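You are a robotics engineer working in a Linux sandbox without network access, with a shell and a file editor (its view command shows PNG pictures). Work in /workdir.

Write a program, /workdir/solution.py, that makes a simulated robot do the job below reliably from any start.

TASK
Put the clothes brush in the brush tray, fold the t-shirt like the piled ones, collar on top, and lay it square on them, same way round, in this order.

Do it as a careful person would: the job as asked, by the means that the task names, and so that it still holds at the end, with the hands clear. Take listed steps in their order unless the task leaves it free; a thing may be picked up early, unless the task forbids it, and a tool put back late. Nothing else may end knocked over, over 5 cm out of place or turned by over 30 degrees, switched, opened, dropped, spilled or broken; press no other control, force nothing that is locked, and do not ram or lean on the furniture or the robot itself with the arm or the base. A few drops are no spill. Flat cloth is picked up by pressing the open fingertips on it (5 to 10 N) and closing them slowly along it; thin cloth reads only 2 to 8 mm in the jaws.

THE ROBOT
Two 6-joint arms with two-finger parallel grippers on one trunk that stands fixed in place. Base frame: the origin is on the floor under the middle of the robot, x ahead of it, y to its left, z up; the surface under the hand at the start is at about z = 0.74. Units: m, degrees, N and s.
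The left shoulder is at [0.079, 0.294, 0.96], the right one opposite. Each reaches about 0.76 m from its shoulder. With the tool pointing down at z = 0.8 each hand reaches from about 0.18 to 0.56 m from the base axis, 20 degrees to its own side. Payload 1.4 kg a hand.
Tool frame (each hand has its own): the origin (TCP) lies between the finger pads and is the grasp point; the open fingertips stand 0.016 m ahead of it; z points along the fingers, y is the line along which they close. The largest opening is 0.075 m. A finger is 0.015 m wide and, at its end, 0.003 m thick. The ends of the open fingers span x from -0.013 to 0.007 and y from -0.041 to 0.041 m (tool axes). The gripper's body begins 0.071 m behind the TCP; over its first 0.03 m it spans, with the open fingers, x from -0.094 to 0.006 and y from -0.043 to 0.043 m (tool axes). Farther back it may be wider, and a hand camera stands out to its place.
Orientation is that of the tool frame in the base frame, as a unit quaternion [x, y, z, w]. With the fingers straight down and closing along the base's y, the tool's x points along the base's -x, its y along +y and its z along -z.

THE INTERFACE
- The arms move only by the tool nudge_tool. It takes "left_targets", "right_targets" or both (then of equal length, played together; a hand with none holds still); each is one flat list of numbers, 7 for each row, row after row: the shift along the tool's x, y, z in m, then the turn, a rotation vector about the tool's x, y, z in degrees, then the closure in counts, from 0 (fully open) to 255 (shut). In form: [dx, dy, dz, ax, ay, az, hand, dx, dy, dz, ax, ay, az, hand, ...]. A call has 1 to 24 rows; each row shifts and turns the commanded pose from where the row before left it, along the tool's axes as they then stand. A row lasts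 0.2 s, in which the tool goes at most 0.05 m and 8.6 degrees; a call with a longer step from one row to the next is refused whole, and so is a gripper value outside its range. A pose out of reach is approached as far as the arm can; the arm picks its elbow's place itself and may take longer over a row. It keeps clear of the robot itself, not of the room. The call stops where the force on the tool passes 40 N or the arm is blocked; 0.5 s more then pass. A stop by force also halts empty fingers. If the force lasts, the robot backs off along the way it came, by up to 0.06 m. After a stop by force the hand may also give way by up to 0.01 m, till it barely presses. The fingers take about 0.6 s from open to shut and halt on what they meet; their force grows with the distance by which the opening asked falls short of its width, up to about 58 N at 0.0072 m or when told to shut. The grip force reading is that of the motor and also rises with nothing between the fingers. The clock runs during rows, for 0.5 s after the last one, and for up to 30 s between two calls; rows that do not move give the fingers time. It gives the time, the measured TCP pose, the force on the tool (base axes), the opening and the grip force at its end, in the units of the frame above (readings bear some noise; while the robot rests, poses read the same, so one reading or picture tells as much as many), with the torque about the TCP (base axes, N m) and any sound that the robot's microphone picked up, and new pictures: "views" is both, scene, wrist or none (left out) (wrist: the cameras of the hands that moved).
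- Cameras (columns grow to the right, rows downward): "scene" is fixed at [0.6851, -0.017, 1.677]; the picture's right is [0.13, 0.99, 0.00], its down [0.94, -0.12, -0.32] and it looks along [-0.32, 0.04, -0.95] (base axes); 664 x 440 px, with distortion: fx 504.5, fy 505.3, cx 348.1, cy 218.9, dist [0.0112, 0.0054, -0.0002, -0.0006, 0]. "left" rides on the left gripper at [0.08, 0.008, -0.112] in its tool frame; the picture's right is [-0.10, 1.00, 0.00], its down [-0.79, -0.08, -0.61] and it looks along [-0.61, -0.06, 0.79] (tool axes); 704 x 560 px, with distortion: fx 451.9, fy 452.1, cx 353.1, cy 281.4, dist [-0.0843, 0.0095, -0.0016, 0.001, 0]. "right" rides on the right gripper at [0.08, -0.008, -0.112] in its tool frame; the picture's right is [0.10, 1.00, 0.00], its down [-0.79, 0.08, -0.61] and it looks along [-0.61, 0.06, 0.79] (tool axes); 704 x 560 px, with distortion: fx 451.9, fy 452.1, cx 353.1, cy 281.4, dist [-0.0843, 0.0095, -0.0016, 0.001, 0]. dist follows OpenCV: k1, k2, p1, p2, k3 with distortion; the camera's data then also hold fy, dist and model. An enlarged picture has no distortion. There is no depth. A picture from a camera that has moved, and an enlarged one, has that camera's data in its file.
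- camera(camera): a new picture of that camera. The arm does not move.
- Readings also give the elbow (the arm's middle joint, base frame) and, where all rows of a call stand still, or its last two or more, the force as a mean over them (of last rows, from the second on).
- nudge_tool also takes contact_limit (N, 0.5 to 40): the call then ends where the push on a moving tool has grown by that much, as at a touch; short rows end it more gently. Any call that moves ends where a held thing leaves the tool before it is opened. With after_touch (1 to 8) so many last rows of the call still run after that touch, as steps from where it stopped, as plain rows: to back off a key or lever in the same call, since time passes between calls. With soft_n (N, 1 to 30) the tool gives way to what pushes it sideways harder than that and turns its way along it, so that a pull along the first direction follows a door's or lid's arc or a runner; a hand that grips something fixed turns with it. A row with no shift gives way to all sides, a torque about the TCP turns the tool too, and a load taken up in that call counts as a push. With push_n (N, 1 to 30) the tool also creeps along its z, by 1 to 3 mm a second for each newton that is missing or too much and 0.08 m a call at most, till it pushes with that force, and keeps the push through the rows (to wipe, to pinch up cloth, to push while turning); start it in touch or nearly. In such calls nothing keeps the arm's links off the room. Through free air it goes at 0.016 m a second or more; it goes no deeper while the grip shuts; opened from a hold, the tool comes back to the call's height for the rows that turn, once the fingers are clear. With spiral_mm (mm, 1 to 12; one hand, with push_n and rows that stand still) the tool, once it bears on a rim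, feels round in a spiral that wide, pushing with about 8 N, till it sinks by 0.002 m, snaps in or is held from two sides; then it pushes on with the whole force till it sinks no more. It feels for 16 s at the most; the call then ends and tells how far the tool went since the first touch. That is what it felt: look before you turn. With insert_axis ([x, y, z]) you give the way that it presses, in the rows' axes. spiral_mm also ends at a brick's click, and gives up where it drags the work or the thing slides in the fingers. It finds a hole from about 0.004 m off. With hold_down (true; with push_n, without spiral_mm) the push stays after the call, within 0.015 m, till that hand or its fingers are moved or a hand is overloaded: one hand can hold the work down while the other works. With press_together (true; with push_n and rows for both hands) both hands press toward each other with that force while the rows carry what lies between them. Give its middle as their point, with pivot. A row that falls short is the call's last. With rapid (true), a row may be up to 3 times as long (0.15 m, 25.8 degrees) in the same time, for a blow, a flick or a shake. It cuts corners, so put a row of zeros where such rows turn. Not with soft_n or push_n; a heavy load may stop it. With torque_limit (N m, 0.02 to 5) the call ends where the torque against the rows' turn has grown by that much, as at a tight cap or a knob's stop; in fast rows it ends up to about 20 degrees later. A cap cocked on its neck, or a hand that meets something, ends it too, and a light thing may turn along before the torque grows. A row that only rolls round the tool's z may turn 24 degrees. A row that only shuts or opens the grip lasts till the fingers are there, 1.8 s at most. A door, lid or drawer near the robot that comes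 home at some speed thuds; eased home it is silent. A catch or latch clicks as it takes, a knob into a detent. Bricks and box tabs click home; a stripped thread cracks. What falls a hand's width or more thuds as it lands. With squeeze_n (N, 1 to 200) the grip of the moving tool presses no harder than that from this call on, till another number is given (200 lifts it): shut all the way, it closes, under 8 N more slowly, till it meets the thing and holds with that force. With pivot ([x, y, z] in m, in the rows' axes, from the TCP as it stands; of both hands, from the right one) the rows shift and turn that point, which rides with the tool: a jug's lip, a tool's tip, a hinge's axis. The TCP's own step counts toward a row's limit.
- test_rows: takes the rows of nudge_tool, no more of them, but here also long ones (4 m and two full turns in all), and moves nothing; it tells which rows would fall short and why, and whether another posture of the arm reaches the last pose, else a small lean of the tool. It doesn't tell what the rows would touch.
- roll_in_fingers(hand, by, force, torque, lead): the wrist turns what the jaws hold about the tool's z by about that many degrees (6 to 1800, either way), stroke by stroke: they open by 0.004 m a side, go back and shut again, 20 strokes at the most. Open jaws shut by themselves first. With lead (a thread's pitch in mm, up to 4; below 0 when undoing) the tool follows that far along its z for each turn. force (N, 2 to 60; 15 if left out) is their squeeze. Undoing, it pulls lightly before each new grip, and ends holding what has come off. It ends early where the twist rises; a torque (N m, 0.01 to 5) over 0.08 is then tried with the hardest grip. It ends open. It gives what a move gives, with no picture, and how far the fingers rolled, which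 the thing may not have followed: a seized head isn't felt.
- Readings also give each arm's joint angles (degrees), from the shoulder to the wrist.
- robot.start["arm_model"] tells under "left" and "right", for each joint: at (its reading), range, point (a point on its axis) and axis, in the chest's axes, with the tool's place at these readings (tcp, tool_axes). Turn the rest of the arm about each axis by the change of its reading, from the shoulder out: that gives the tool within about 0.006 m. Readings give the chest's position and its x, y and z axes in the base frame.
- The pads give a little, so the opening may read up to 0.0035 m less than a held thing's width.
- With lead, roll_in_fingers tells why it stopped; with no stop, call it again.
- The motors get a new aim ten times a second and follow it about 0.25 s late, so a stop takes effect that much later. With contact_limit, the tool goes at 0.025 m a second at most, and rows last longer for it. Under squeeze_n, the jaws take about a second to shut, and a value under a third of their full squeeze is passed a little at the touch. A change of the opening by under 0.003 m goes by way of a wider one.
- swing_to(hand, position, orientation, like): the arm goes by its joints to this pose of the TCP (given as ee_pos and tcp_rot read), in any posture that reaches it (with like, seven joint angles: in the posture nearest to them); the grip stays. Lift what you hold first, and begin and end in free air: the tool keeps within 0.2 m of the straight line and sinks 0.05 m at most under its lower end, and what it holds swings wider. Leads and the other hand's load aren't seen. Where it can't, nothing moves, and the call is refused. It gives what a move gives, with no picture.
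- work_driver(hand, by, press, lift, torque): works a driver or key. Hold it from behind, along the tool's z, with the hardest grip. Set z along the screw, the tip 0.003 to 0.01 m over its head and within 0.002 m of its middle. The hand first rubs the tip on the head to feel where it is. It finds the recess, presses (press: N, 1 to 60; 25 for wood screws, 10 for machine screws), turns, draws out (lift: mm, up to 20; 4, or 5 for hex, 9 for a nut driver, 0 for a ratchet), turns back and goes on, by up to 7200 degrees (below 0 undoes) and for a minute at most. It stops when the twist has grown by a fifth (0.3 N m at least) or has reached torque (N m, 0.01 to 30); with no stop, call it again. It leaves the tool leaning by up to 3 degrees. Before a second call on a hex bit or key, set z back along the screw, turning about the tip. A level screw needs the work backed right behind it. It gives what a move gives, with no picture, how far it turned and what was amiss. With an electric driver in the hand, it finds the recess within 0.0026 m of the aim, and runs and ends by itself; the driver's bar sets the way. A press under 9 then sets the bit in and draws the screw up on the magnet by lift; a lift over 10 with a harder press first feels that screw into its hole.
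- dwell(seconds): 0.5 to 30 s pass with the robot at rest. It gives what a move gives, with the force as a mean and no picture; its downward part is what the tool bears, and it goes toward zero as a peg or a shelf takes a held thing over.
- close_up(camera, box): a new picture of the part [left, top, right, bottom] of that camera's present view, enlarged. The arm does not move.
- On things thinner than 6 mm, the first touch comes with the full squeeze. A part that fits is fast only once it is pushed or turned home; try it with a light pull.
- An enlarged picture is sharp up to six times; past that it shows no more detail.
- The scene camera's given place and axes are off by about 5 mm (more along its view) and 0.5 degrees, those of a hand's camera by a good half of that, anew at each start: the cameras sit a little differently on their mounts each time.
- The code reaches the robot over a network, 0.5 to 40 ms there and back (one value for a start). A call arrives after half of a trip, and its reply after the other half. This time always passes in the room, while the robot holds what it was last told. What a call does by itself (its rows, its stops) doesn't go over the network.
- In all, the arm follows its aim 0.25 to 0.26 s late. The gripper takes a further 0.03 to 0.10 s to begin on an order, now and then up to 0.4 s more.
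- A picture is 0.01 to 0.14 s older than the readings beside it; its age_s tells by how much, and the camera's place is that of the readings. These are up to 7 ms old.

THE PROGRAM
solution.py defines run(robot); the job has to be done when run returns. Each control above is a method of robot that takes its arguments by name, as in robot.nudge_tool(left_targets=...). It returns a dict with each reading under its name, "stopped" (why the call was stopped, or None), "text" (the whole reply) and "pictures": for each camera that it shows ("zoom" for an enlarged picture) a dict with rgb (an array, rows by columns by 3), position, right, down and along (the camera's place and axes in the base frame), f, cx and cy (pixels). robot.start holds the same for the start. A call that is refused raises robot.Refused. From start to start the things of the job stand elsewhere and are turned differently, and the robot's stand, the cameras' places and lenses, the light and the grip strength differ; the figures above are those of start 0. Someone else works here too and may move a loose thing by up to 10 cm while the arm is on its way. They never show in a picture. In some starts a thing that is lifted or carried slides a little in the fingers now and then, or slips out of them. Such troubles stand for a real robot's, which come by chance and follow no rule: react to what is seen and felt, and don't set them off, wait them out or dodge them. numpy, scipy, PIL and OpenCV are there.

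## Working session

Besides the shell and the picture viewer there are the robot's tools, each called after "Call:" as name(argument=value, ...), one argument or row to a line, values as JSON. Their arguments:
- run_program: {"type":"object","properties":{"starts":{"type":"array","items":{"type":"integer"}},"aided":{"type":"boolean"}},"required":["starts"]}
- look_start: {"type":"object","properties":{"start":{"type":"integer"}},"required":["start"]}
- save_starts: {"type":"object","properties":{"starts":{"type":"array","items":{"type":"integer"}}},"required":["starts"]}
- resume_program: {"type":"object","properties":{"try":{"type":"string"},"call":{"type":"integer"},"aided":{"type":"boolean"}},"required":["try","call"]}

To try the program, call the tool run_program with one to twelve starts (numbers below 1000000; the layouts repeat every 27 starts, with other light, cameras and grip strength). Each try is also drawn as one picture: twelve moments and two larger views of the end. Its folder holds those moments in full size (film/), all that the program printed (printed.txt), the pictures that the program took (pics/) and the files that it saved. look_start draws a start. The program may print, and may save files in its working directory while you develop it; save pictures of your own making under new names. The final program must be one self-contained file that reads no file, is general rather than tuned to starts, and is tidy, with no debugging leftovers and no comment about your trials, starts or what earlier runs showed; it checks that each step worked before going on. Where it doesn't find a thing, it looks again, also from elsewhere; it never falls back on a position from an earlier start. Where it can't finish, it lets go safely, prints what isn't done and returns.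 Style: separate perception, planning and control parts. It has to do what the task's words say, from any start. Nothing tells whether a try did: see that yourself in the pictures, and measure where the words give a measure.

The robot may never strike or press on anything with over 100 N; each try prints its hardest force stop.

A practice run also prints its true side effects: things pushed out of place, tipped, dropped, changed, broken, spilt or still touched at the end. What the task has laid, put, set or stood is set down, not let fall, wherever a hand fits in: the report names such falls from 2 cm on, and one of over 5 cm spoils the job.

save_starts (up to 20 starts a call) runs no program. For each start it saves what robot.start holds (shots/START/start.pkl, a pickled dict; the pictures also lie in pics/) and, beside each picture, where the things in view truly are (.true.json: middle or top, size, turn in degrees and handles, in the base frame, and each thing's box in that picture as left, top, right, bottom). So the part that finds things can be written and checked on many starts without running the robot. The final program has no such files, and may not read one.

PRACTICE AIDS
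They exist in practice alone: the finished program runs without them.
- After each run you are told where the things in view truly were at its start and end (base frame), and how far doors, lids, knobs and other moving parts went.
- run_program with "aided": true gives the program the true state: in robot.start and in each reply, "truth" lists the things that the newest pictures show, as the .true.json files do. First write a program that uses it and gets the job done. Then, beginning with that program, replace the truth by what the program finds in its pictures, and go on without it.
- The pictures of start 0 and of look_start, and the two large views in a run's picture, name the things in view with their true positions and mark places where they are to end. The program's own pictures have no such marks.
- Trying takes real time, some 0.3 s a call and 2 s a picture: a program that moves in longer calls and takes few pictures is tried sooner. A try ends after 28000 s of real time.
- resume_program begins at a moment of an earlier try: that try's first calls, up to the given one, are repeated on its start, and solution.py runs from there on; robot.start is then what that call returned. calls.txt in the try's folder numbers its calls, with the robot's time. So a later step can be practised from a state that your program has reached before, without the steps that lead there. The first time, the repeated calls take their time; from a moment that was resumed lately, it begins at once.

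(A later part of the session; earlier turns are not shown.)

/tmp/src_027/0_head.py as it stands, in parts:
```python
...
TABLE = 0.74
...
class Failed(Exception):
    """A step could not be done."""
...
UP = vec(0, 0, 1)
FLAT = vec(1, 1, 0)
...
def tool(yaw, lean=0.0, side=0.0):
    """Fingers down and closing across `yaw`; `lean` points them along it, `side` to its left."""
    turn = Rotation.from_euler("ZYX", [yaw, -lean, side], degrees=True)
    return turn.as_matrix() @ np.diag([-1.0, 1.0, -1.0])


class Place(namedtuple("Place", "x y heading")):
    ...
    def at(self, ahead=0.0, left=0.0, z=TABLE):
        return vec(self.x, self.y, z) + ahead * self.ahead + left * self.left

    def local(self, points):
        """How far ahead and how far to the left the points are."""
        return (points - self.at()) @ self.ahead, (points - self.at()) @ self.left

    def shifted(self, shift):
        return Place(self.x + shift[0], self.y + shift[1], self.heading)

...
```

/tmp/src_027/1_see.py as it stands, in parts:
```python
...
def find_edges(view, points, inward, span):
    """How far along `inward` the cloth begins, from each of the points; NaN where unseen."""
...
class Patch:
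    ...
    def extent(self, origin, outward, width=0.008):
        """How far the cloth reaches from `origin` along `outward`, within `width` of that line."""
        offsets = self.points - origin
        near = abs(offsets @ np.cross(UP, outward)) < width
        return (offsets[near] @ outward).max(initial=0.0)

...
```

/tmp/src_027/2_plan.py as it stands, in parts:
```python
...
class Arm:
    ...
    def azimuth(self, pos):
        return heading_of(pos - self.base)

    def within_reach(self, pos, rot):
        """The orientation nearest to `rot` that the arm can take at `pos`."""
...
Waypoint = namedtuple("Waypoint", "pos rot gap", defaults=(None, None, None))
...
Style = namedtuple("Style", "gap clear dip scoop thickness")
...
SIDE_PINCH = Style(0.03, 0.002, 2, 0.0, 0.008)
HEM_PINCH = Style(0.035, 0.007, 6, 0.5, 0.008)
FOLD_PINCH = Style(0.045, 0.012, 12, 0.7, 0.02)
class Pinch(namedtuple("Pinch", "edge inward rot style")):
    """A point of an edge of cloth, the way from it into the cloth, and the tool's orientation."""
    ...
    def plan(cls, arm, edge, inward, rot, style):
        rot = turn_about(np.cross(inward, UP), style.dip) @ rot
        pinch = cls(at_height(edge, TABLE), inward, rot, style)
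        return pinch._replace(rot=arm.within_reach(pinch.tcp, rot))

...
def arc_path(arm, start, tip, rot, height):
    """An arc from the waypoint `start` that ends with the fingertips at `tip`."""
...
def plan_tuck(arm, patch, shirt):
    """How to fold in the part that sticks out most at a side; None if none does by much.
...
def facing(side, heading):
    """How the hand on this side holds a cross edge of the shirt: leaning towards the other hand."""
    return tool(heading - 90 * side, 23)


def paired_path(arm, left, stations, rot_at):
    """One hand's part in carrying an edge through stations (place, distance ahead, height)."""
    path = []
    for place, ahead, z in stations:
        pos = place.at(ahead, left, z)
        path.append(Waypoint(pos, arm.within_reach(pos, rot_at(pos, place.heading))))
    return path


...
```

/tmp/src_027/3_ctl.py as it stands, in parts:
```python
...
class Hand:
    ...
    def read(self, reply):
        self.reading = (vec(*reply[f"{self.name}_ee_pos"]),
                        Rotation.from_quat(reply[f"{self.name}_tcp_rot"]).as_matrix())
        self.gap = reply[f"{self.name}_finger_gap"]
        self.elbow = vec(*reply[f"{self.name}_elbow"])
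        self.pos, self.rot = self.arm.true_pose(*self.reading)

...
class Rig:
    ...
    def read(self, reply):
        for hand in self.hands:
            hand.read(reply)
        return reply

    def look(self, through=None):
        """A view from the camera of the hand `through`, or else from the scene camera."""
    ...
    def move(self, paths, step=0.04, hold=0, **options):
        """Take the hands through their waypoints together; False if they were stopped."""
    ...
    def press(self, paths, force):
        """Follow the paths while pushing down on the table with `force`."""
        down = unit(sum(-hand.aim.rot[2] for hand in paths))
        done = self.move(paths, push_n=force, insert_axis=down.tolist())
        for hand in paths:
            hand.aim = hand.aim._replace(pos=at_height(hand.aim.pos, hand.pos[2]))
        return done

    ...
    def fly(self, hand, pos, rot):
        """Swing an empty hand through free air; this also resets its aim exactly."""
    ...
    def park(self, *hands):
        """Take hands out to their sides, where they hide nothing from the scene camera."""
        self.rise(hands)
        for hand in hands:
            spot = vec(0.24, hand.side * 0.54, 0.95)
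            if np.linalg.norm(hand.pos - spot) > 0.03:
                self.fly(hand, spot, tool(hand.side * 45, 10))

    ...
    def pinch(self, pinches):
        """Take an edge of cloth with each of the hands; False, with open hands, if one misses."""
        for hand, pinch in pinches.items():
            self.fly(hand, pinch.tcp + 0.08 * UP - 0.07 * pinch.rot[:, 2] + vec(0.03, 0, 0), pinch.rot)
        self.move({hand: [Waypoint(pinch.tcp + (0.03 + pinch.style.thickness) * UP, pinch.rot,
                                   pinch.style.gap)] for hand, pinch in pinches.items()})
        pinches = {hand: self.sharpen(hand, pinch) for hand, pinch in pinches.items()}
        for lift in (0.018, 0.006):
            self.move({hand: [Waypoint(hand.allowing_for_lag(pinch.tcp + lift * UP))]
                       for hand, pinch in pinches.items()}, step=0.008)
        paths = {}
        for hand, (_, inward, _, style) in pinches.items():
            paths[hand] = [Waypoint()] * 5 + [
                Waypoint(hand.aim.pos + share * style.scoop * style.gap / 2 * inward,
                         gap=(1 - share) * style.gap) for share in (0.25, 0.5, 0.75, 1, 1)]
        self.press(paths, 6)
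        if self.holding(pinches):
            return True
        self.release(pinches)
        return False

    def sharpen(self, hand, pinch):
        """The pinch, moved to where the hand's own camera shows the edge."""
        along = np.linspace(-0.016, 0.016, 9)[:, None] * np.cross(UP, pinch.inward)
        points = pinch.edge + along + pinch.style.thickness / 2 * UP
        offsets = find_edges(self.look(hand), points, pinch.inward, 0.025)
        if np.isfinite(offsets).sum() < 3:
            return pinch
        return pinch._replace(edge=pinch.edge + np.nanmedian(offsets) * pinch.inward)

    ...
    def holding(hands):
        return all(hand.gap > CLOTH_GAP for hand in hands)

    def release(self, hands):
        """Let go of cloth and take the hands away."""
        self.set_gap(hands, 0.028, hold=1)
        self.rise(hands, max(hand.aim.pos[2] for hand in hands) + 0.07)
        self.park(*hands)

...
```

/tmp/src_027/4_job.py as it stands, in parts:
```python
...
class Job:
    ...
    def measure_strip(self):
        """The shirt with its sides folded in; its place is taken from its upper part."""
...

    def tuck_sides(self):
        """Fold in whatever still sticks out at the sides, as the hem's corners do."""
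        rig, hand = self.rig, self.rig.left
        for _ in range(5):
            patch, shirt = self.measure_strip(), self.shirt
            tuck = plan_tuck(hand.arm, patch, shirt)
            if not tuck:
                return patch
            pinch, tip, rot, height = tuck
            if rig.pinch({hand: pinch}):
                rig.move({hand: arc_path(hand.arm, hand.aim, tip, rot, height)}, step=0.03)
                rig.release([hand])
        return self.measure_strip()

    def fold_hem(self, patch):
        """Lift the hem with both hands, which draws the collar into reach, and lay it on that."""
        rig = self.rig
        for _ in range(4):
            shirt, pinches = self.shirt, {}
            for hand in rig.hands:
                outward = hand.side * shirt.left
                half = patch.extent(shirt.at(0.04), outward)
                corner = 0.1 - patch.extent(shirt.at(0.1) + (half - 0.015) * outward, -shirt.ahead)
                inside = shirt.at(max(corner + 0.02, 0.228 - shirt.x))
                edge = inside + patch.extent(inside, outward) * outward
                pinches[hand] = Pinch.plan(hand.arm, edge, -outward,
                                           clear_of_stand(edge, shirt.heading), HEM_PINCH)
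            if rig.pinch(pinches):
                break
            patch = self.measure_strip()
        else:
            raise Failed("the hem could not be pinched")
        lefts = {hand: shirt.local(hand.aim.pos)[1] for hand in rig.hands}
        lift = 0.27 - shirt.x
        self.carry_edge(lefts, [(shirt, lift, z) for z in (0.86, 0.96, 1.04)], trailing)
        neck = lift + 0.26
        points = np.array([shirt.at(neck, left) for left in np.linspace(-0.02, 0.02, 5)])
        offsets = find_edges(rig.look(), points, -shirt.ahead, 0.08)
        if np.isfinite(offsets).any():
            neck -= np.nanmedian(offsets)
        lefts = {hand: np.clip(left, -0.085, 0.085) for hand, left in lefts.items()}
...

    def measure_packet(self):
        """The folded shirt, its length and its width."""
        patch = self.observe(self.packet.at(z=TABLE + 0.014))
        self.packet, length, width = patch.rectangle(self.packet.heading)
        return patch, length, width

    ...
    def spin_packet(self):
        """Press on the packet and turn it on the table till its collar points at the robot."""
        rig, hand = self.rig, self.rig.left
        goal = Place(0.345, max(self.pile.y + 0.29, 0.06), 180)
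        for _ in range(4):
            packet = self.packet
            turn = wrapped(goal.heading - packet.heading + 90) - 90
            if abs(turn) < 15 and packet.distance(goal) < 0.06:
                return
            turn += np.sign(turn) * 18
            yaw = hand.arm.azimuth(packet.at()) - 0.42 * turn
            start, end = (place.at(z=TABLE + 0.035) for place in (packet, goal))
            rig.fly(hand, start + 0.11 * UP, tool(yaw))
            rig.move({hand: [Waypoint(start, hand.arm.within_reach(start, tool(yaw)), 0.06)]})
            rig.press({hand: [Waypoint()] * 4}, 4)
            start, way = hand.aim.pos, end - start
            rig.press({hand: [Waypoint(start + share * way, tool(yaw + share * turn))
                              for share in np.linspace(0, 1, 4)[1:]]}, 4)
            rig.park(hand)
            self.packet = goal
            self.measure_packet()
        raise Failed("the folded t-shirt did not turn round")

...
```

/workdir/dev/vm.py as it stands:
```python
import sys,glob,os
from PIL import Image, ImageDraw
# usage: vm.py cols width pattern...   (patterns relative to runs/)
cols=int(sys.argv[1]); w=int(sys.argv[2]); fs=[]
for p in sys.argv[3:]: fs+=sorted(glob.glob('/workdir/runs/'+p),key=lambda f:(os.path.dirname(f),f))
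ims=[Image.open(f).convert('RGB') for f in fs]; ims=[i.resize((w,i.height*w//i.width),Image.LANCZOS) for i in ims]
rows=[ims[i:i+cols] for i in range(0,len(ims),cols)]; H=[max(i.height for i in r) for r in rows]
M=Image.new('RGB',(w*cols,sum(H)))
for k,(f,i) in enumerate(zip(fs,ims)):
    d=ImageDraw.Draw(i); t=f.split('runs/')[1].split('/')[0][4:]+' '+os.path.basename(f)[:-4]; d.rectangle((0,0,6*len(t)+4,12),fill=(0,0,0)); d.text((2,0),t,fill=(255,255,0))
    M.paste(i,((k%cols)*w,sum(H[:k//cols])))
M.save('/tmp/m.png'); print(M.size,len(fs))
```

```bash
cd /workdir; python3 - <<'E'
import re
def sub(f,a,b):
    s=open(f).read(); assert s.count(a)==1,(f,a,s.count(a)); open(f,'w').write(s.replace(a,b))
P,C,J='src/2_plan.py','src/3_ctl.py','src/4_job.py'
sub(P,"HEM_PINCH = Style(0.035, 0.007, 6, 0.5, 0.008)","HEM_PINCH = Style(0.038, 0.01, 8, 0.6, 0.008)")
s=open(P).read(); i=s.index("def paired_path")
s=s[:i]+'''def paired_path(arm, side, left, stations):
    """One hand's part in carrying a cross edge through stations (place, distance ahead, height)."""
    path = []
    for place, ahead, z in stations:
        pos = place.at(ahead, left, z)
        path.append(Waypoint(pos, arm.within_reach(pos, facing(side, place.heading))))
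    return path


def slide_path(arm, start, way, turn=0.0):
    """The way of a hand that takes cloth along by pressing on it, and turns it meanwhile."""
    yaw = arm.azimuth(start) - 0.42 * turn if turn else 0.0
    lean = np.interp(np.linalg.norm((start + way - arm.base) * FLAT), (0.46, 0.6), (0, 30))
    return [Waypoint(pos, arm.within_reach(pos, tool(yaw + share * turn, 0.0 if turn else lean)))
            for share in np.linspace(0, 1, 4) for pos in [start + share * way]]


'''
open(P,'w').write(s)
sub(C,'''    def sharpen(self''','''    def slide(self, hand, path):
        """Press the open fingertips on the cloth under the start of the path, and follow it."""
        first = path[0]
        self.fly(hand, first.pos + 0.11 * UP, first.rot)
        self.move({hand: [first._replace(gap=0.06)]})
        self.press({hand: [Waypoint()] * 5}, 4)
        offset = hand.aim.pos - first.pos
        self.press({hand: [Waypoint(pos + offset, rot) for pos, rot, _ in path[1:]]}, 4)
        self.park(hand)

    def sharpen(self''')
sub(C,"[Waypoint()] * 5 + [\n","[Waypoint()] * 6 + [\n")
s=open(J).read(); i=s.index("    def tuck_sides"); k=s.index("    def measure_packet")
s=s[:i]+'''    def tuck_sides(self):
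        """Slide the hem clear of the robot's stand; fold in what still sticks out at the sides."""
        rig, hand = self.rig, self.rig.left
        for _ in range(7):
            patch, shirt = self.measure_strip(), self.shirt
            if shirt.x < 0.245:
                way = (0.275 - shirt.x) * shirt.ahead
                rig.slide(hand, slide_path(hand.arm, shirt.at(0.38, 0, TABLE + 0.04), way))
                continue
            tuck = plan_tuck(hand.arm, patch, shirt)
            if not tuck:
                return patch
            pinch, tip, rot, height = tuck
            if rig.pinch({hand: pinch}):
                rig.move({hand: arc_path(hand.arm, hand.aim, tip, rot, height)}, step=0.03)
                rig.release([hand])
        return self.measure_strip()

    def fold_hem(self, patch):
        """Lift the hem with both hands, which draws the collar into reach, and lay it on that."""
        rig = self.rig
        for _ in range(4):
            shirt, pinches = self.shirt, {}
            for hand in rig.hands:
                half = patch.extent(shirt.at(0.03), hand.side * shirt.left)
                inside = shirt.at(0.1, hand.side * np.clip(half - 0.02, 0.075, 0.095))
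                edge = inside - patch.extent(inside, -shirt.ahead) * shirt.ahead
                pinches[hand] = Pinch.plan(hand.arm, edge, shirt.ahead,
                                           facing(hand.side, shirt.heading), HEM_PINCH)
            if rig.pinch(pinches):
                break
            patch = self.measure_strip()
        else:
            raise Failed("the hem could not be pinched")
        lefts = {hand: shirt.local(hand.aim.pos)[1] for hand in rig.hands}
        lift = 0.255 - shirt.x
        self.carry_edge(lefts, [(shirt, lift, z) for z in (0.86, 0.96, 1.04)])
        neck = lift + 0.275
        points = np.array([shirt.at(neck, left) for left in np.linspace(-0.02, 0.02, 5)])
        offsets = find_edges(rig.look(), points, -shirt.ahead, 0.08)
        if np.isfinite(offsets).any():
            neck -= np.nanmedian(offsets)
        lefts = {hand: np.clip(left, -0.085, 0.085) for hand, left in lefts.items()}
        self.carry_edge(lefts, [(shirt, lift + 0.035, 0.96), (shirt, lift + 0.085, 0.895),
                                (shirt, neck - 0.095, 0.85), (shirt, neck - 0.015, 0.795)])
        rig.release(rig.hands)
        self.packet = shirt.shifted((neck - 0.09) * shirt.ahead)
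        length, width = self.measure_packet()[1:]
        if length > 0.33 or width > 0.3:
            raise Failed("the hem did not stay on the collar")

    def carry_edge(self, lefts, stations):
        """Carry an edge through the stations, each hand this far to their left."""
        paths = {hand: paired_path(hand.arm, hand.side, left, stations)
                 for hand, left in lefts.items()}
        if not (self.rig.move(paths) and self.rig.holding(lefts)):
            raise Failed("the t-shirt was not carried to the end of its way")

'''+s[k:]
i=s.index("            turn += np.sign(turn) * 18"); k=s.index("            self.packet = goal")
s=s[:i]+'''            rig.slide(hand, slide_path(hand.arm, packet.at(z=TABLE + 0.035),
                                       goal.at() - packet.at(), turn + np.sign(turn) * 18))
'''+s[k:]
open(J,'w').write(s)
E
tail -5 src/2_plan.py; head -3 src/3_ctl.py; dev/build.sh; python3 dev/mock.py | tail -3; dev/build.sh /tmp/x.py
```

```text
    lean = np.interp(np.linalg.norm((start + way - arm.base) * FLAT), (0.46, 0.6), (0, 30))
    return [Waypoint(pos, arm.within_reach(pos, tool(yaw + share * turn, 0.0 if turn else lean)))
            for share in np.linspace(0, 1, 4) for pos in [start + share * way]]


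# ----------------------------------------------------------------- control

class Hand:
1299 solution.py

1301 solution.py
```

Call:
resume_program(
  try="026_start0",
  call=59,
  aided=true,
)

```text
start 0: the program ran to its end; ended at 160 s after 73 calls; force stops 0; side effects: none; picture: runs/028_start0/film.png
truly, at the start (base frame, m): clothes brush middle [0.47, 0.14, 0.761], turned -25.0 degrees; brush tray top [0.613, -0.196, 0.744], turned -108.0 degrees; purple t-shirt middle [0.469, 0.24, 0.742], its own corners (two of the hem, then the upper outer ends) [[0.209, 0.058, 0.742], [0.209, 0.422, 0.743], [0.596, 0.515, 0.743], [0.596, -0.035, 0.743]], the middle of its top edge [0.693, 0.24, 0.742], 100% lying open; folded purple t-shirt middle [0.334, -0.216, 0.792], turned -90.0 degrees; folded purple t-shirt middle [0.334, -0.214, 0.771], turned -89.0 degrees; folded purple t-shirt middle [0.337, -0.222, 0.75], turned -91.0 degrees; brush tray middle [0.613, -0.196, 0.752], turned -108.0 degrees
truly, at the end (base frame, m): clothes brush middle [0.603, -0.196, 0.761], turned 69.0 degrees; brush tray top [0.613, -0.196, 0.744], turned -108.0 degrees; purple t-shirt middle [0.314, -0.212, 0.819], its own corners (two of the hem, then the upper outer ends) [[0.411, -0.141, 0.804], [0.361, -0.292, 0.826], [0.364, -0.187, 0.818], [0.378, -0.24, 0.813]], the middle of its top edge [0.443, -0.23, 0.804], 27% lying open; folded purple t-shirt middle [0.334, -0.216, 0.792], turned -90.0 degrees; folded purple t-shirt middle [0.334, -0.214, 0.771], turned -89.0 degrees; folded purple t-shirt middle [0.337, -0.222, 0.75], turned -91.0 degrees
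```

```bash
cd /workdir; cat > dev/lg.sh <<'E'
#!/bin/bash
# compact log: lg.sh RUN [from-call] [to-call]
awk -v a=${2:-0} -v b=${3:-9999} '/^\[[0-9]+\]/{n=substr($1,2)+0; skip=($0 ~ /<park|<rise<rel|swing <fly<pinch|set_gap<release/)} /^=====/{skip=0} {if(n>=a&&n<=b&&!skip)print}' /workdir/runs/$1/log.txt | sed -e 's/ stops so far.*//' -e "s/'corners'/c/; s/'centre'/m/; s/real=[0-9]*//; s/^ *//" | grep -v '^$' | cut -c1-230
E
chmod +x dev/lg.sh; dev/lg.sh 028_start0; ls runs/028_start0/*scene.jpg
```

```text
===== tuck_sides [] after call 59
[60] cam scene <observe<measure_strip<tuck_sides
TRUE clothes brush {m: [0.603, -0.196, 0.761], 'yaw': 69.0, 'tilt': 0}
TRUE purple t-shirt {m: [0.474, 0.242, 0.747], c: [[0.687, 0.334, 0.749], [0.218, 0.351, 0.756], [0.218, 0.143, 0.757], [0.69, 0.145, 0.745]], 'top_z': 0.768, 'neck': [0.695, 0.24, 0.742]}
TRUE folded purple t-shirt {m: [0.334, -0.216, 0.792], 'yaw': -90.0, 'tilt': 0}
patch 10838 unseen 0
measure_strip (0.215 0.247 -0.6) L [108, 105, 102, 100, 98, 100, 95] R [104, 104, 104, 103, 99, 98, 94]
[61] swing <fly<slide<tuck_sides t=63.3  
l [0.593 0.241 0.891] e[-3 -2  1] a1 F[-7  1 -1] gap 0.0279
[62] nudge <slide<tuck_sides<experiment t=64.4  
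l [0.591 0.244 0.783] e[-4  1  3] a2 F[0 0 1] gap 0.0597
[63] nudge <press<slide<tuck_sides t=65.9  
l [0.597 0.244 0.771] e[ 1  1 -9] a0 F[ 0 -1  2] gap 0.0597
[64] nudge <press<slide<tuck_sides t=67.0  
l [0.664 0.243 0.765] e[ 9  1 -6] a2 F[-6  0  1] gap 0.0597
[67] cam scene <observe<measure_strip<tuck_sides
TRUE purple t-shirt {m: [0.482, 0.243, 0.747], c: [[0.694, 0.337, 0.75], [0.225, 0.35, 0.746], [0.226, 0.145, 0.757], [0.695, 0.14, 0.745]], 'top_z': 0.767, 'neck': [0.702, 0.235, 0.742]}
patch 10915 unseen 0
measure_strip (0.222 0.248 -0.6) L [108, 105, 102, 103, 98, 99, 97] R [102, 104, 104, 100, 99, 98, 97]
[68] swing <fly<slide<tuck_sides t=71.0  
l [0.598 0.242 0.89 ] e[-4 -2  0] a2 F[-7  1 -1] gap 0.0597
[69] nudge <slide<tuck_sides<experiment t=72.1  
l [0.594 0.245 0.781] e[-8  1  1] a2 F[-1  0  2] gap 0.0597
[70] nudge <press<slide<tuck_sides t=73.6  
l [0.601 0.245 0.767] e[ -1   1 -13] a1 F[-4  1  2] gap 0.0597
[71] nudge <press<slide<tuck_sides t=74.7  
l [0.661 0.244 0.763] e[ 6  1 -4] a2 F[-7  0  3] gap 0.0597
[74] cam scene <observe<measure_strip<tuck_sides
TRUE purple t-shirt {m: [0.497, 0.242, 0.747], c: [[0.242, 0.353, 0.747], [0.238, 0.149, 0.757], [0.709, 0.137, 0.745], [0.71, 0.335, 0.75]], 'top_z': 0.767, 'neck': [0.717, 0.232, 0.742]}
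patch 10915 unseen 0
measure_strip (0.238 0.246 -0.6) L [113, 110, 105, 105, 101, 99, 97] R [96, 99, 98, 98, 100, 101, 97]
[75] swing <fly<slide<tuck_sides t=78.6  
l [0.613 0.239 0.89 ] e[-5 -2  0] a2 F[-7  2  0] gap 0.0597
[76] nudge <slide<tuck_sides<experiment t=79.7  
l [0.612 0.24  0.781] e[-5 -1  1] a2 F[0 0 2] gap 0.0597
[77] nudge <press<slide<tuck_sides t=81.2  
l [0.618 0.24  0.769] e[  0  -2 -11] a1 F[0 0 4] gap 0.0597
[78] nudge <press<slide<tuck_sides t=82.3  
l [0.661 0.239 0.763] e[ 6 -2 -6] a2 F[-8  1  4] gap 0.0597
[81] cam scene <observe<measure_strip<tuck_sides
TRUE purple t-shirt {m: [0.502, 0.241, 0.747], c: [[0.248, 0.354, 0.747], [0.242, 0.15, 0.757], [0.715, 0.136, 0.745], [0.714, 0.335, 0.749]], 'top_z': 0.767, 'neck': [0.722, 0.231, 0.742]}
patch 10913 unseen 0
measure_strip (0.242 0.245 -0.6) L [114, 112, 109, 104, 99, 97, 98] R [95, 97, 97, 99, 101, 100, 96]
[82] swing <fly<slide<tuck_sides t=86.2  
l [0.618 0.238 0.89 ] e[-4 -3  0] a2 F[-7  0  0] gap 0.0597
[83] nudge <slide<tuck_sides<experiment t=87.3  
l [0.611 0.241 0.779] e[-11   0  -1] a2 F[-1  0  2] gap 0.0597
[84] nudge <press<slide<tuck_sides t=88.8  
l [0.617 0.241 0.767] e[ -4   0 -13] a1 F[-1  0  2] gap 0.0597
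[85] nudge <press<slide<tuck_sides t=89.9  
l [0.659 0.239 0.763] e[ 4 -1 -4] a2 F[-8  1  5] gap 0.0597
[88] cam scene <observe<measure_strip<tuck_sides
TRUE purple t-shirt {m: [0.542, 0.24, 0.747], c: [[0.288, 0.355, 0.747], [0.281, 0.15, 0.757], [0.755, 0.135, 0.745], [0.753, 0.334, 0.748]], 'top_z': 0.767, 'neck': [0.762, 0.23, 0.742]}
patch 10872 unseen 0
measure_strip (0.282 0.244 -0.6) L [115, 112, 110, 105, 100, 98, 96] R [94, 97, 96, 99, 98, 99, 98]
===== fold_hem [] after call 88
[91] nudge <pinch<fold_hem<experiment t=96.9  
l [0.275 0.341 0.796] e[-11  -2   1] a2 F[-1  1  2] gap 0.0382
r [0.278 0.157 0.797] e[-1 -5  2] a1 F[0 0 2] gap 0.0378
[92] cam left <sharpen<pinch<fold_hem
sharpen left edge [0.288 0.337 0.74 ] moved 10 mm, hold [-94.  23.   9.]
[93] cam right <sharpen<pinch<fold_hem
sharpen right edge [0.282 0.169 0.74 ] moved 10 mm, hold [93. 23. -9.]
[94] nudge <pinch<fold_hem<experiment t=98.3  
l [0.3   0.346 0.774] e[-3  1 -1] a1 F[-2  0  0] gap 0.0382
r [0.287 0.165 0.776] e[-3 -3  2] a1 F[-4 -6  1] gap 0.0378
[95] nudge <pinch<fold_hem<experiment t=99.2  
l [0.296 0.343 0.764] e[-2  1  1] a1 F[-1  0  2] gap 0.0382
r [0.29  0.165 0.768] e[-1  0  6] a1 F[-2 -2  8] gap 0.0378
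[96] nudge <press<pinch<fold_hem t=102.5  
l [0.31  0.341 0.759] e[ 1 -1 -5] a0 F[-4  0  5] gap 0.0036
r [0.305 0.172 0.769] e[3 7 7] a2 F[-2  0  7] gap 0.0042
[97] nudge <carry_edge<fold_hem<experiment t=104.8  
l [0.26  0.34  1.038] e[ 4 -3 -2] a2 F[ 0  0 -3] gap 0.0036
r [0.259 0.169 1.032] e[ 5  4 -8] a1 F[ 1  1 -1] gap 0.0041
[98] cam scene <fold_hem<experiment
TRUE purple t-shirt {m: [0.367, 0.257, 0.821], c: [[0.251, 0.353, 1.03], [0.253, 0.159, 1.019], [0.53, 0.146, 0.745], [0.544, 0.343, 0.749]], 'top_z': 1.04, 'neck': [0.545, 0.24, 0.742]}
[99] nudge <carry_edge<fold_hem<experiment t=107.8  
l [0.532 0.327 0.794] e[ 3  1 -1] a1 F[-4 -1  0] gap 0.0036
r [0.524 0.156 0.788] e[-3 -7 -7] a2 F[-2 -3  2] gap 0.0041
[105] cam scene <observe<measure_packet<fold_hem
TRUE purple t-shirt {m: [0.448, 0.254, 0.753], c: [[0.56, 0.358, 0.746], [0.353, 0.352, 0.765], [0.344, 0.156, 0.764], [0.569, 0.161, 0.743]], 'top_z': 0.787, 'neck': [0.572, 0.256, 0.742]}
patch 5418 unseen 0
rectangle (0.459 0.257 0.0) 0.258 x 0.204
===== stack_shirt [] after call 105
[106] cam scene <locate<stack_shirt<experiment
fit PILE (0.335 -0.215 0.0) -> (0.335 -0.215 0.0) 0.87
[107] swing <fly<slide<spin_packet t=119.9  
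l [0.459 0.256 0.886] e[ 0 -1  1] a3 F[-5  0  0] gap 0.0278
[108] nudge <slide<spin_packet<stack_shirt t=121.2  
l [0.458 0.26  0.777] e[-1  2  2] a1 F[ 0 -1  2] gap 0.0594
[109] nudge <press<slide<spin_packet t=122.7  
l [0.459 0.26  0.769] e[-1  2 -6] a0 F[-1  0  3] gap 0.0594
[110] nudge <press<slide<spin_packet t=128.0  
l [0.359 0.107 0.765] e[ 2 12 -4] a3 F[ 3 -1  7] gap 0.0592
[111] nudge <press<slide<spin_packet t=129.1  
l [0.348 0.088 0.765] e[ 3 14 -4] a4 F[ 3 -1  6] gap 0.0592
[114] cam scene <observe<measure_packet<spin_packet
TRUE purple t-shirt {m: [0.347, 0.091, 0.752], c: [[0.446, 0.193, 0.764], [0.222, 0.179, 0.745], [0.242, -0.019, 0.747], [0.448, -0.003, 0.765]], 'top_z': 0.784, 'neck': [0.223, 0.084, 0.742]}
patch 5104 unseen 0
rectangle (0.334 0.089 181.8) 0.245 x 0.212
===== lay_packet [] after call 114
[115] cam scene <observe<measure_packet<lay_packet
patch 5115 unseen 0
rectangle (0.333 0.088 181.8) 0.248 x 0.212
[118] nudge <pinch<lay_packet<stack_shirt t=136.3  
l [0.435 0.183 0.808] e[-6  4 -1] a2 F[ 5  0 -1] gap 0.0444
r [0.439 0.016 0.808] e[-2  1 -1] a1 F[-7 -3  1] gap 0.0453
[119] cam left <sharpen<pinch<lay_packet
TRUE brush tray {m: [0.613, -0.196, 0.752], 'yaw': -108.0, 'tilt': 0}
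sharpen left edge [0.45  0.173 0.74 ] moved -2 mm, hold [-83.  22. -13.]
[120] cam right <sharpen<pinch<lay_packet
sharpen right edge [0.451 0.022 0.74 ] moved -2 mm, hold [87. 22. 13.]
[121] nudge <pinch<lay_packet<stack_shirt t=137.9  
l [0.447 0.178 0.779] e[-1  3  1] a1 F[-6  2  2] gap 0.0444
r [0.444 0.016 0.779] e[-2  2  2] a1 F[-7 -4  1] gap 0.0453
[122] nudge <pinch<lay_packet<stack_shirt t=138.8  
l [0.444 0.178 0.766] e[0 1 2] a1 F[0 0 2] gap 0.0444
r [0.444 0.016 0.768] e[-1  2  4] a1 F[3 1 7] gap 0.0455
[123] nudge <press<pinch<lay_packet t=141.5  
l [0.428 0.174 0.759] e[ 0 -3 -5] a1 F[4 1 9] gap 0.0078
r [0.434 0.019 0.767] e[5 6 3] a2 F[7 1 8] gap 0.0076
[124] nudge <carry_edge<lay_packet<stack_shirt t=144.1  
l [0.399 0.173 1.063] e[-1 -4 -6] a1 F[-4  1 -4] gap 0.007
r [0.406 0.013 1.066] e[ 1  2 -3] a1 F[-1 -2 -1] gap 0.007
[125] cam scene <lay_packet<stack_shirt<experiment
TRUE purple t-shirt {m: [0.397, 0.092, 0.96], c: [[0.361, 0.179, 0.864], [0.333, 0.006, 0.884], [0.416, -0.002, 0.903], [0.418, 0.182, 0.854]], 'top_z': 1.076, 'neck': [0.421, 0.088, 0.826]}
fit PILE (0.335 -0.215 0.0) -> (0.334 -0.215 1.3) 0.87
fit PILE (0.335 -0.215 0.0) -> (0.334 -0.214 1.0) 0.87
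[126] nudge <carry_edge<lay_packet<stack_shirt t=146.4  
l [ 0.455 -0.132  1.074] e[-4 -3 -5] a1 F[-5  5 -4] gap 0.007
r [ 0.459 -0.295  1.075] e[ 0  0 -4] a1 F[-5  1 -5] gap 0.0069
[127] nudge <carry_edge<lay_packet<stack_shirt t=149.2  
l [ 0.24  -0.129  0.839] e[-3 -1 -2] a1 F[ 1 -4  0] gap 0.007
r [ 0.238 -0.29   0.837] e[-5  5 -4] a1 F[2 1 4] gap 0.0069
[132] cam scene <observe<lay_packet<stack_shirt
TRUE purple t-shirt {m: [0.314, -0.212, 0.819], c: [[0.225, -0.112, 0.828], [0.218, -0.306, 0.834], [0.437, -0.305, 0.805], [0.45, -0.125, 0.81]], 'top_z': 0.845, 'neck': [0.443, -0.23, 0.804]}
patch 4348 unseen 0
runs/028_start0/v060_scene.jpg
runs/028_start0/v067_scene.jpg
runs/028_start0/v074_scene.jpg
runs/028_start0/v081_scene.jpg
runs/028_start0/v088_scene.jpg
runs/028_start0/v098_scene.jpg
runs/028_start0/v105_scene.jpg
runs/028_start0/v106_scene.jpg
runs/028_start0/v114_scene.jpg
runs/028_start0/v115_scene.jpg
runs/028_start0/v125_scene.jpg
runs/028_start0/v132_scene.jpg
```

```bash
cd /workdir; python3 dev/vm.py 3 600 '028_start0/v088*.jpg' '028_start0/v098*.jpg' '028_start0/v105*.jpg' '028_start0/v114*.jpg' '028_start0/v125*.jpg' '028_start0/v132*.jpg'
```

```text
(1800, 794) 6
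```

View /tmp/m.png

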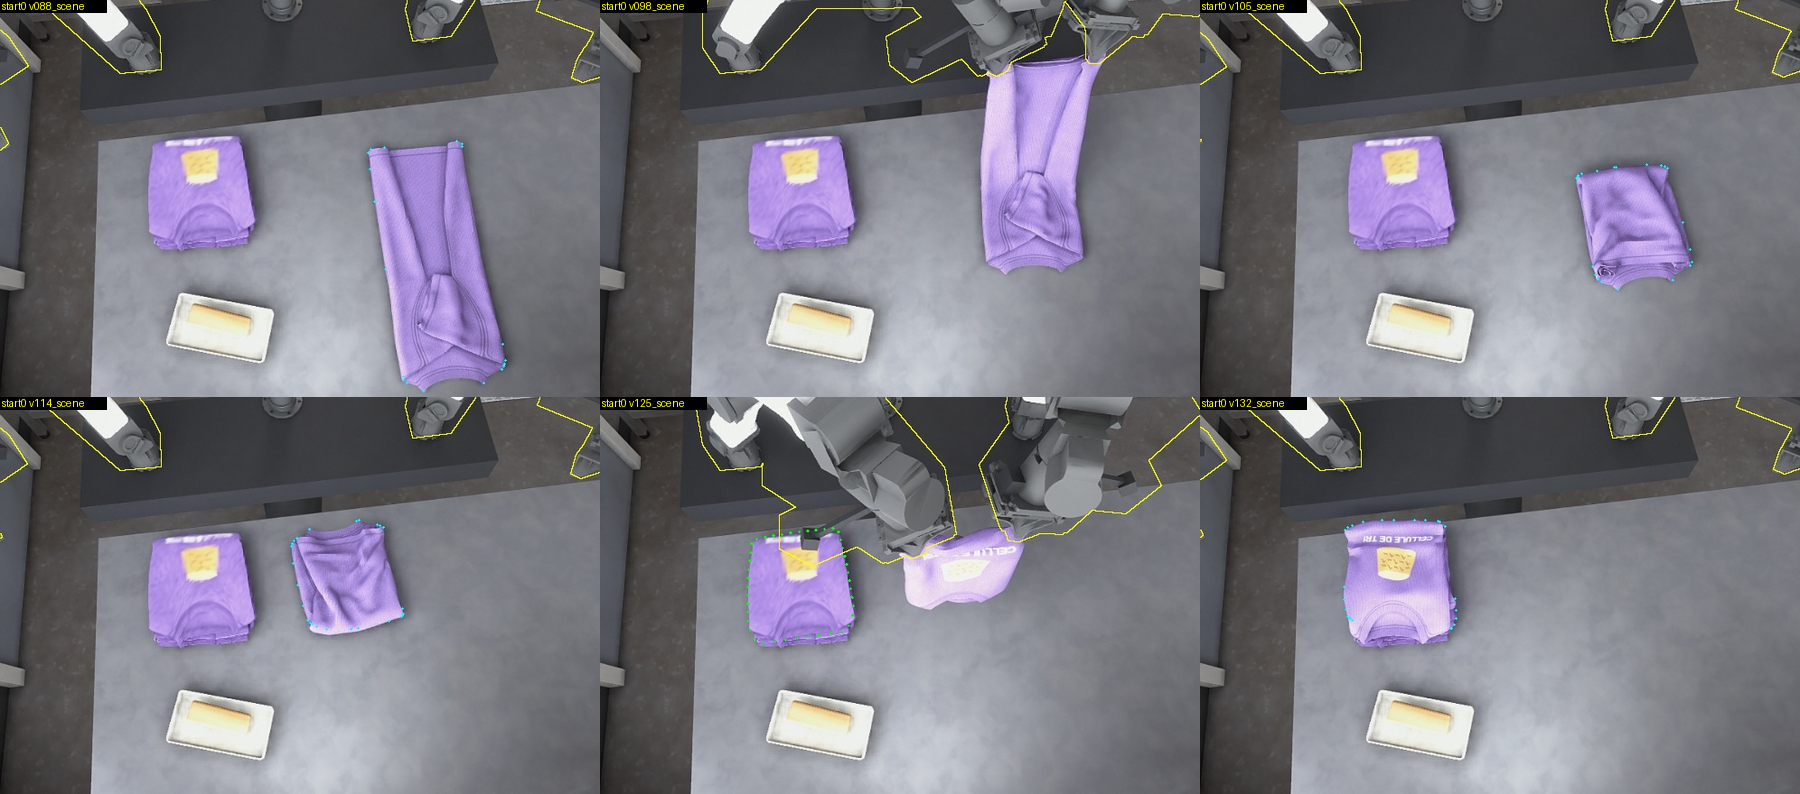

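View /workdir/runs/028_start0/film.png

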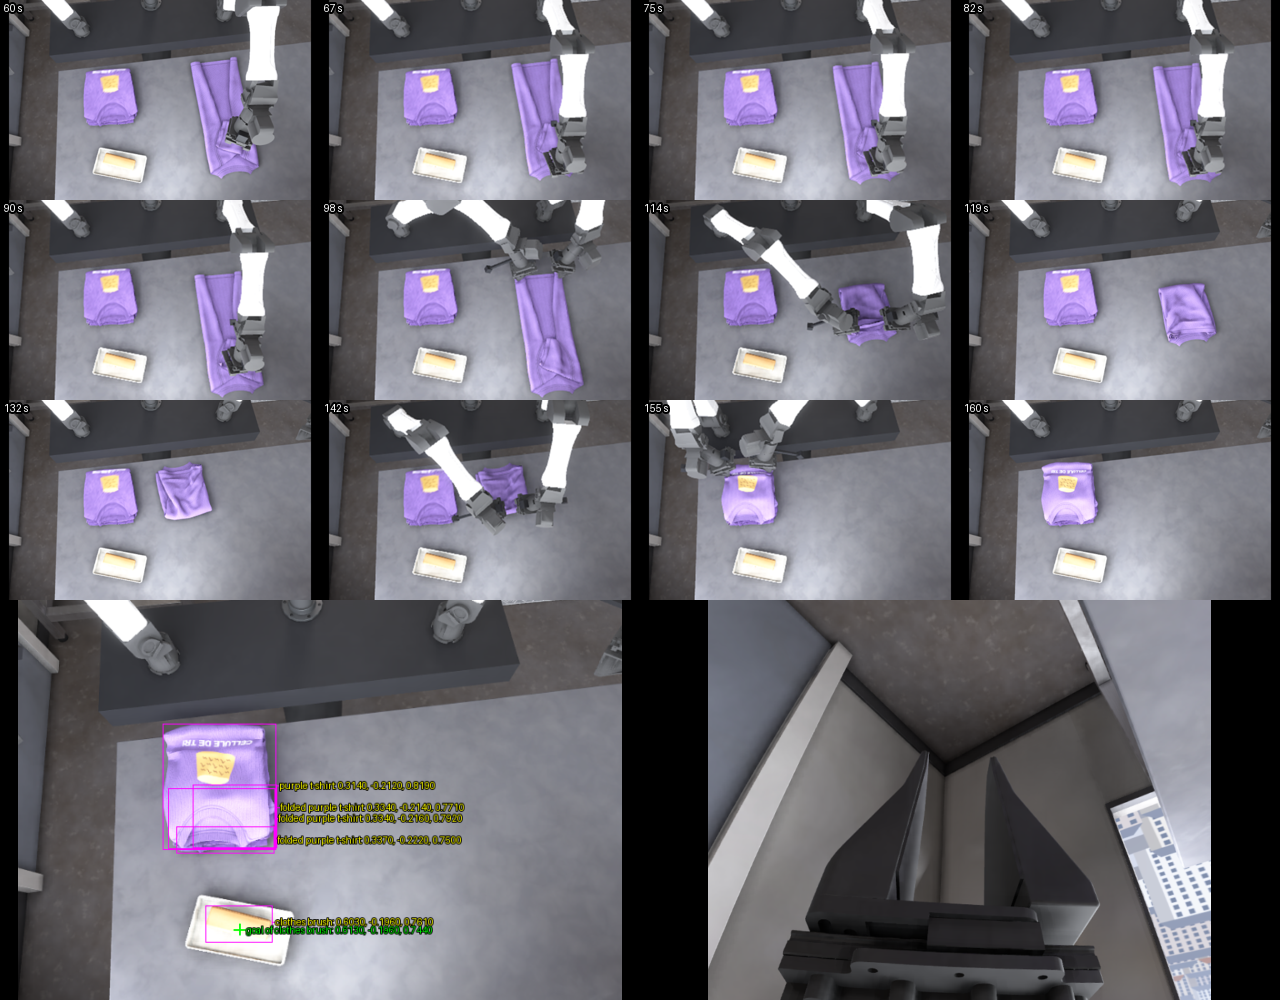

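```bash
cd /workdir; dev/lg.sh 026_start4 21 37; ls runs/026_start4/film; cat runs/026_start4/calls.txt | sed -n 26,36p | cut -c1-150
```

```text
[21] cam scene <locate<survey
fit BRUSH (0.480 0.100 0.0) -> (0.519 0.089 -26.0) 1.00
===== stow_brush [] after call 21
[22] swing <fly<sight_brush<pick_brush t=17.8  
r [0.487 0.088 0.9  ] e[-4  1  0] a2 F[-7 -6 -2] gap 0.0749
[23] nudge <sight_brush<pick_brush<carry_brush t=18.8  
r [0.484 0.085 0.832] e[-7 -3  1] a2 F[0 0 1] gap 0.0749
[24] cam right <sight_brush<pick_brush<carry_brush
fit BRUSH (0.519 0.089 -26.0) -> (0.530 0.090 -25.0) 0.91
[25] nudge <pick_brush<carry_brush<stow_brush t=20.2  
r [0.535 0.094 0.782] e[-1  2  5] a1 F[-7 -6  1] gap 0.0641
[26] nudge <set_gap<pick_brush<carry_brush t=22.8  
r [0.535 0.093 0.781] e[-1  1  3] a1 F[-7 -7  0] gap 0.0442
[27] nudge <carry_brush<stow_brush t=25.6  
r [ 0.672 -0.056  0.829] e[4 1 4] a2 F[-8 -4  1] gap 0.0442
[28] cam scene <carry_brush<stow_brush
TRUE clothes brush {m: [0.665, -0.066, 0.808], 'yaw': 26.0, 'tilt': 23}
TRUE purple t-shirt {m: [0.519, 0.19, 0.742], c: [[0.646, 0.465, 0.742], [0.259, 0.372, 0.742], [0.259, 0.008, 0.742], [0.646, -0.085, 0.742]], 'top_z': 0.746, 'neck': [0.743, 0.19, 0.742]}
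fit TRAY (0.720 -0.208 97.8) -> (0.719 -0.209 98.4) 0.84
fit TRAY (0.720 -0.208 97.8) -> (0.719 -0.209 98.0) 0.80
[29] nudge <carry_brush<stow_brush t=28.1  
r [ 0.696 -0.209  0.815] e[ -5  -3 -10] a3 F[10  1 -2] gap 0.0442
[30] cam scene <carry_brush<stow_brush
TRUE clothes brush {m: [0.697, -0.222, 0.797], 'yaw': 70.0, 'tilt': 39}
fit TRAY (0.720 -0.208 97.8) -> (0.716 -0.203 91.7) 0.64
fit TRAY (0.720 -0.208 97.8) -> (0.717 -0.203 90.5) 0.67
[31] nudge <carry_brush<stow_brush t=28.9  
r [ 0.704 -0.205  0.824] e[-1 -1  1] a1 F[-9 -1  0] gap 0.0442
[32] nudge <carry_brush<stow_brush t=30.5  
r [ 0.706 -0.207  0.79 ] e[4 0 9] a2 F[-8 -2  4] gap 0.0418
[33] nudge <set_gap<carry_brush<stow_brush t=32.5  
r [ 0.706 -0.206  0.792] e[ 5  0 11] a2 F[-1  0  1] gap 0.0579
[36] cam scene <locate<stow_brush
TRUE clothes brush {m: [0.731, -0.221, 0.765], 'yaw': 86.0, 'tilt': 80}
fit TRAY (0.720 -0.208 97.8) -> (0.720 -0.208 97.8) 1.00
[37] cam scene <locate<stow_brush
fit BRUSH (0.520 -0.060 0.0) -> (0.730 -0.222 85.9) 0.52
===== fold_sleeve [-1] after call 37
00_0s.png
01_9s.png
02_15s.png
03_28s.png
04_35s.png
05_57s.png
06_76s.png
07_91s.png
08_109s.png
09_125s.png
10_156s.png
11_172s.png
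26 22.8 s nudge_tool
27 25.6 s nudge_tool
28 25.6 s camera
29 28.1 s nudge_tool
30 28.1 s camera
31 28.9 s nudge_tool
32 30.5 s nudge_tool
33 32.5 s nudge_tool
34 33.7 s nudge_tool
35 35.1 s swing_to
36 35.2 s camera
```

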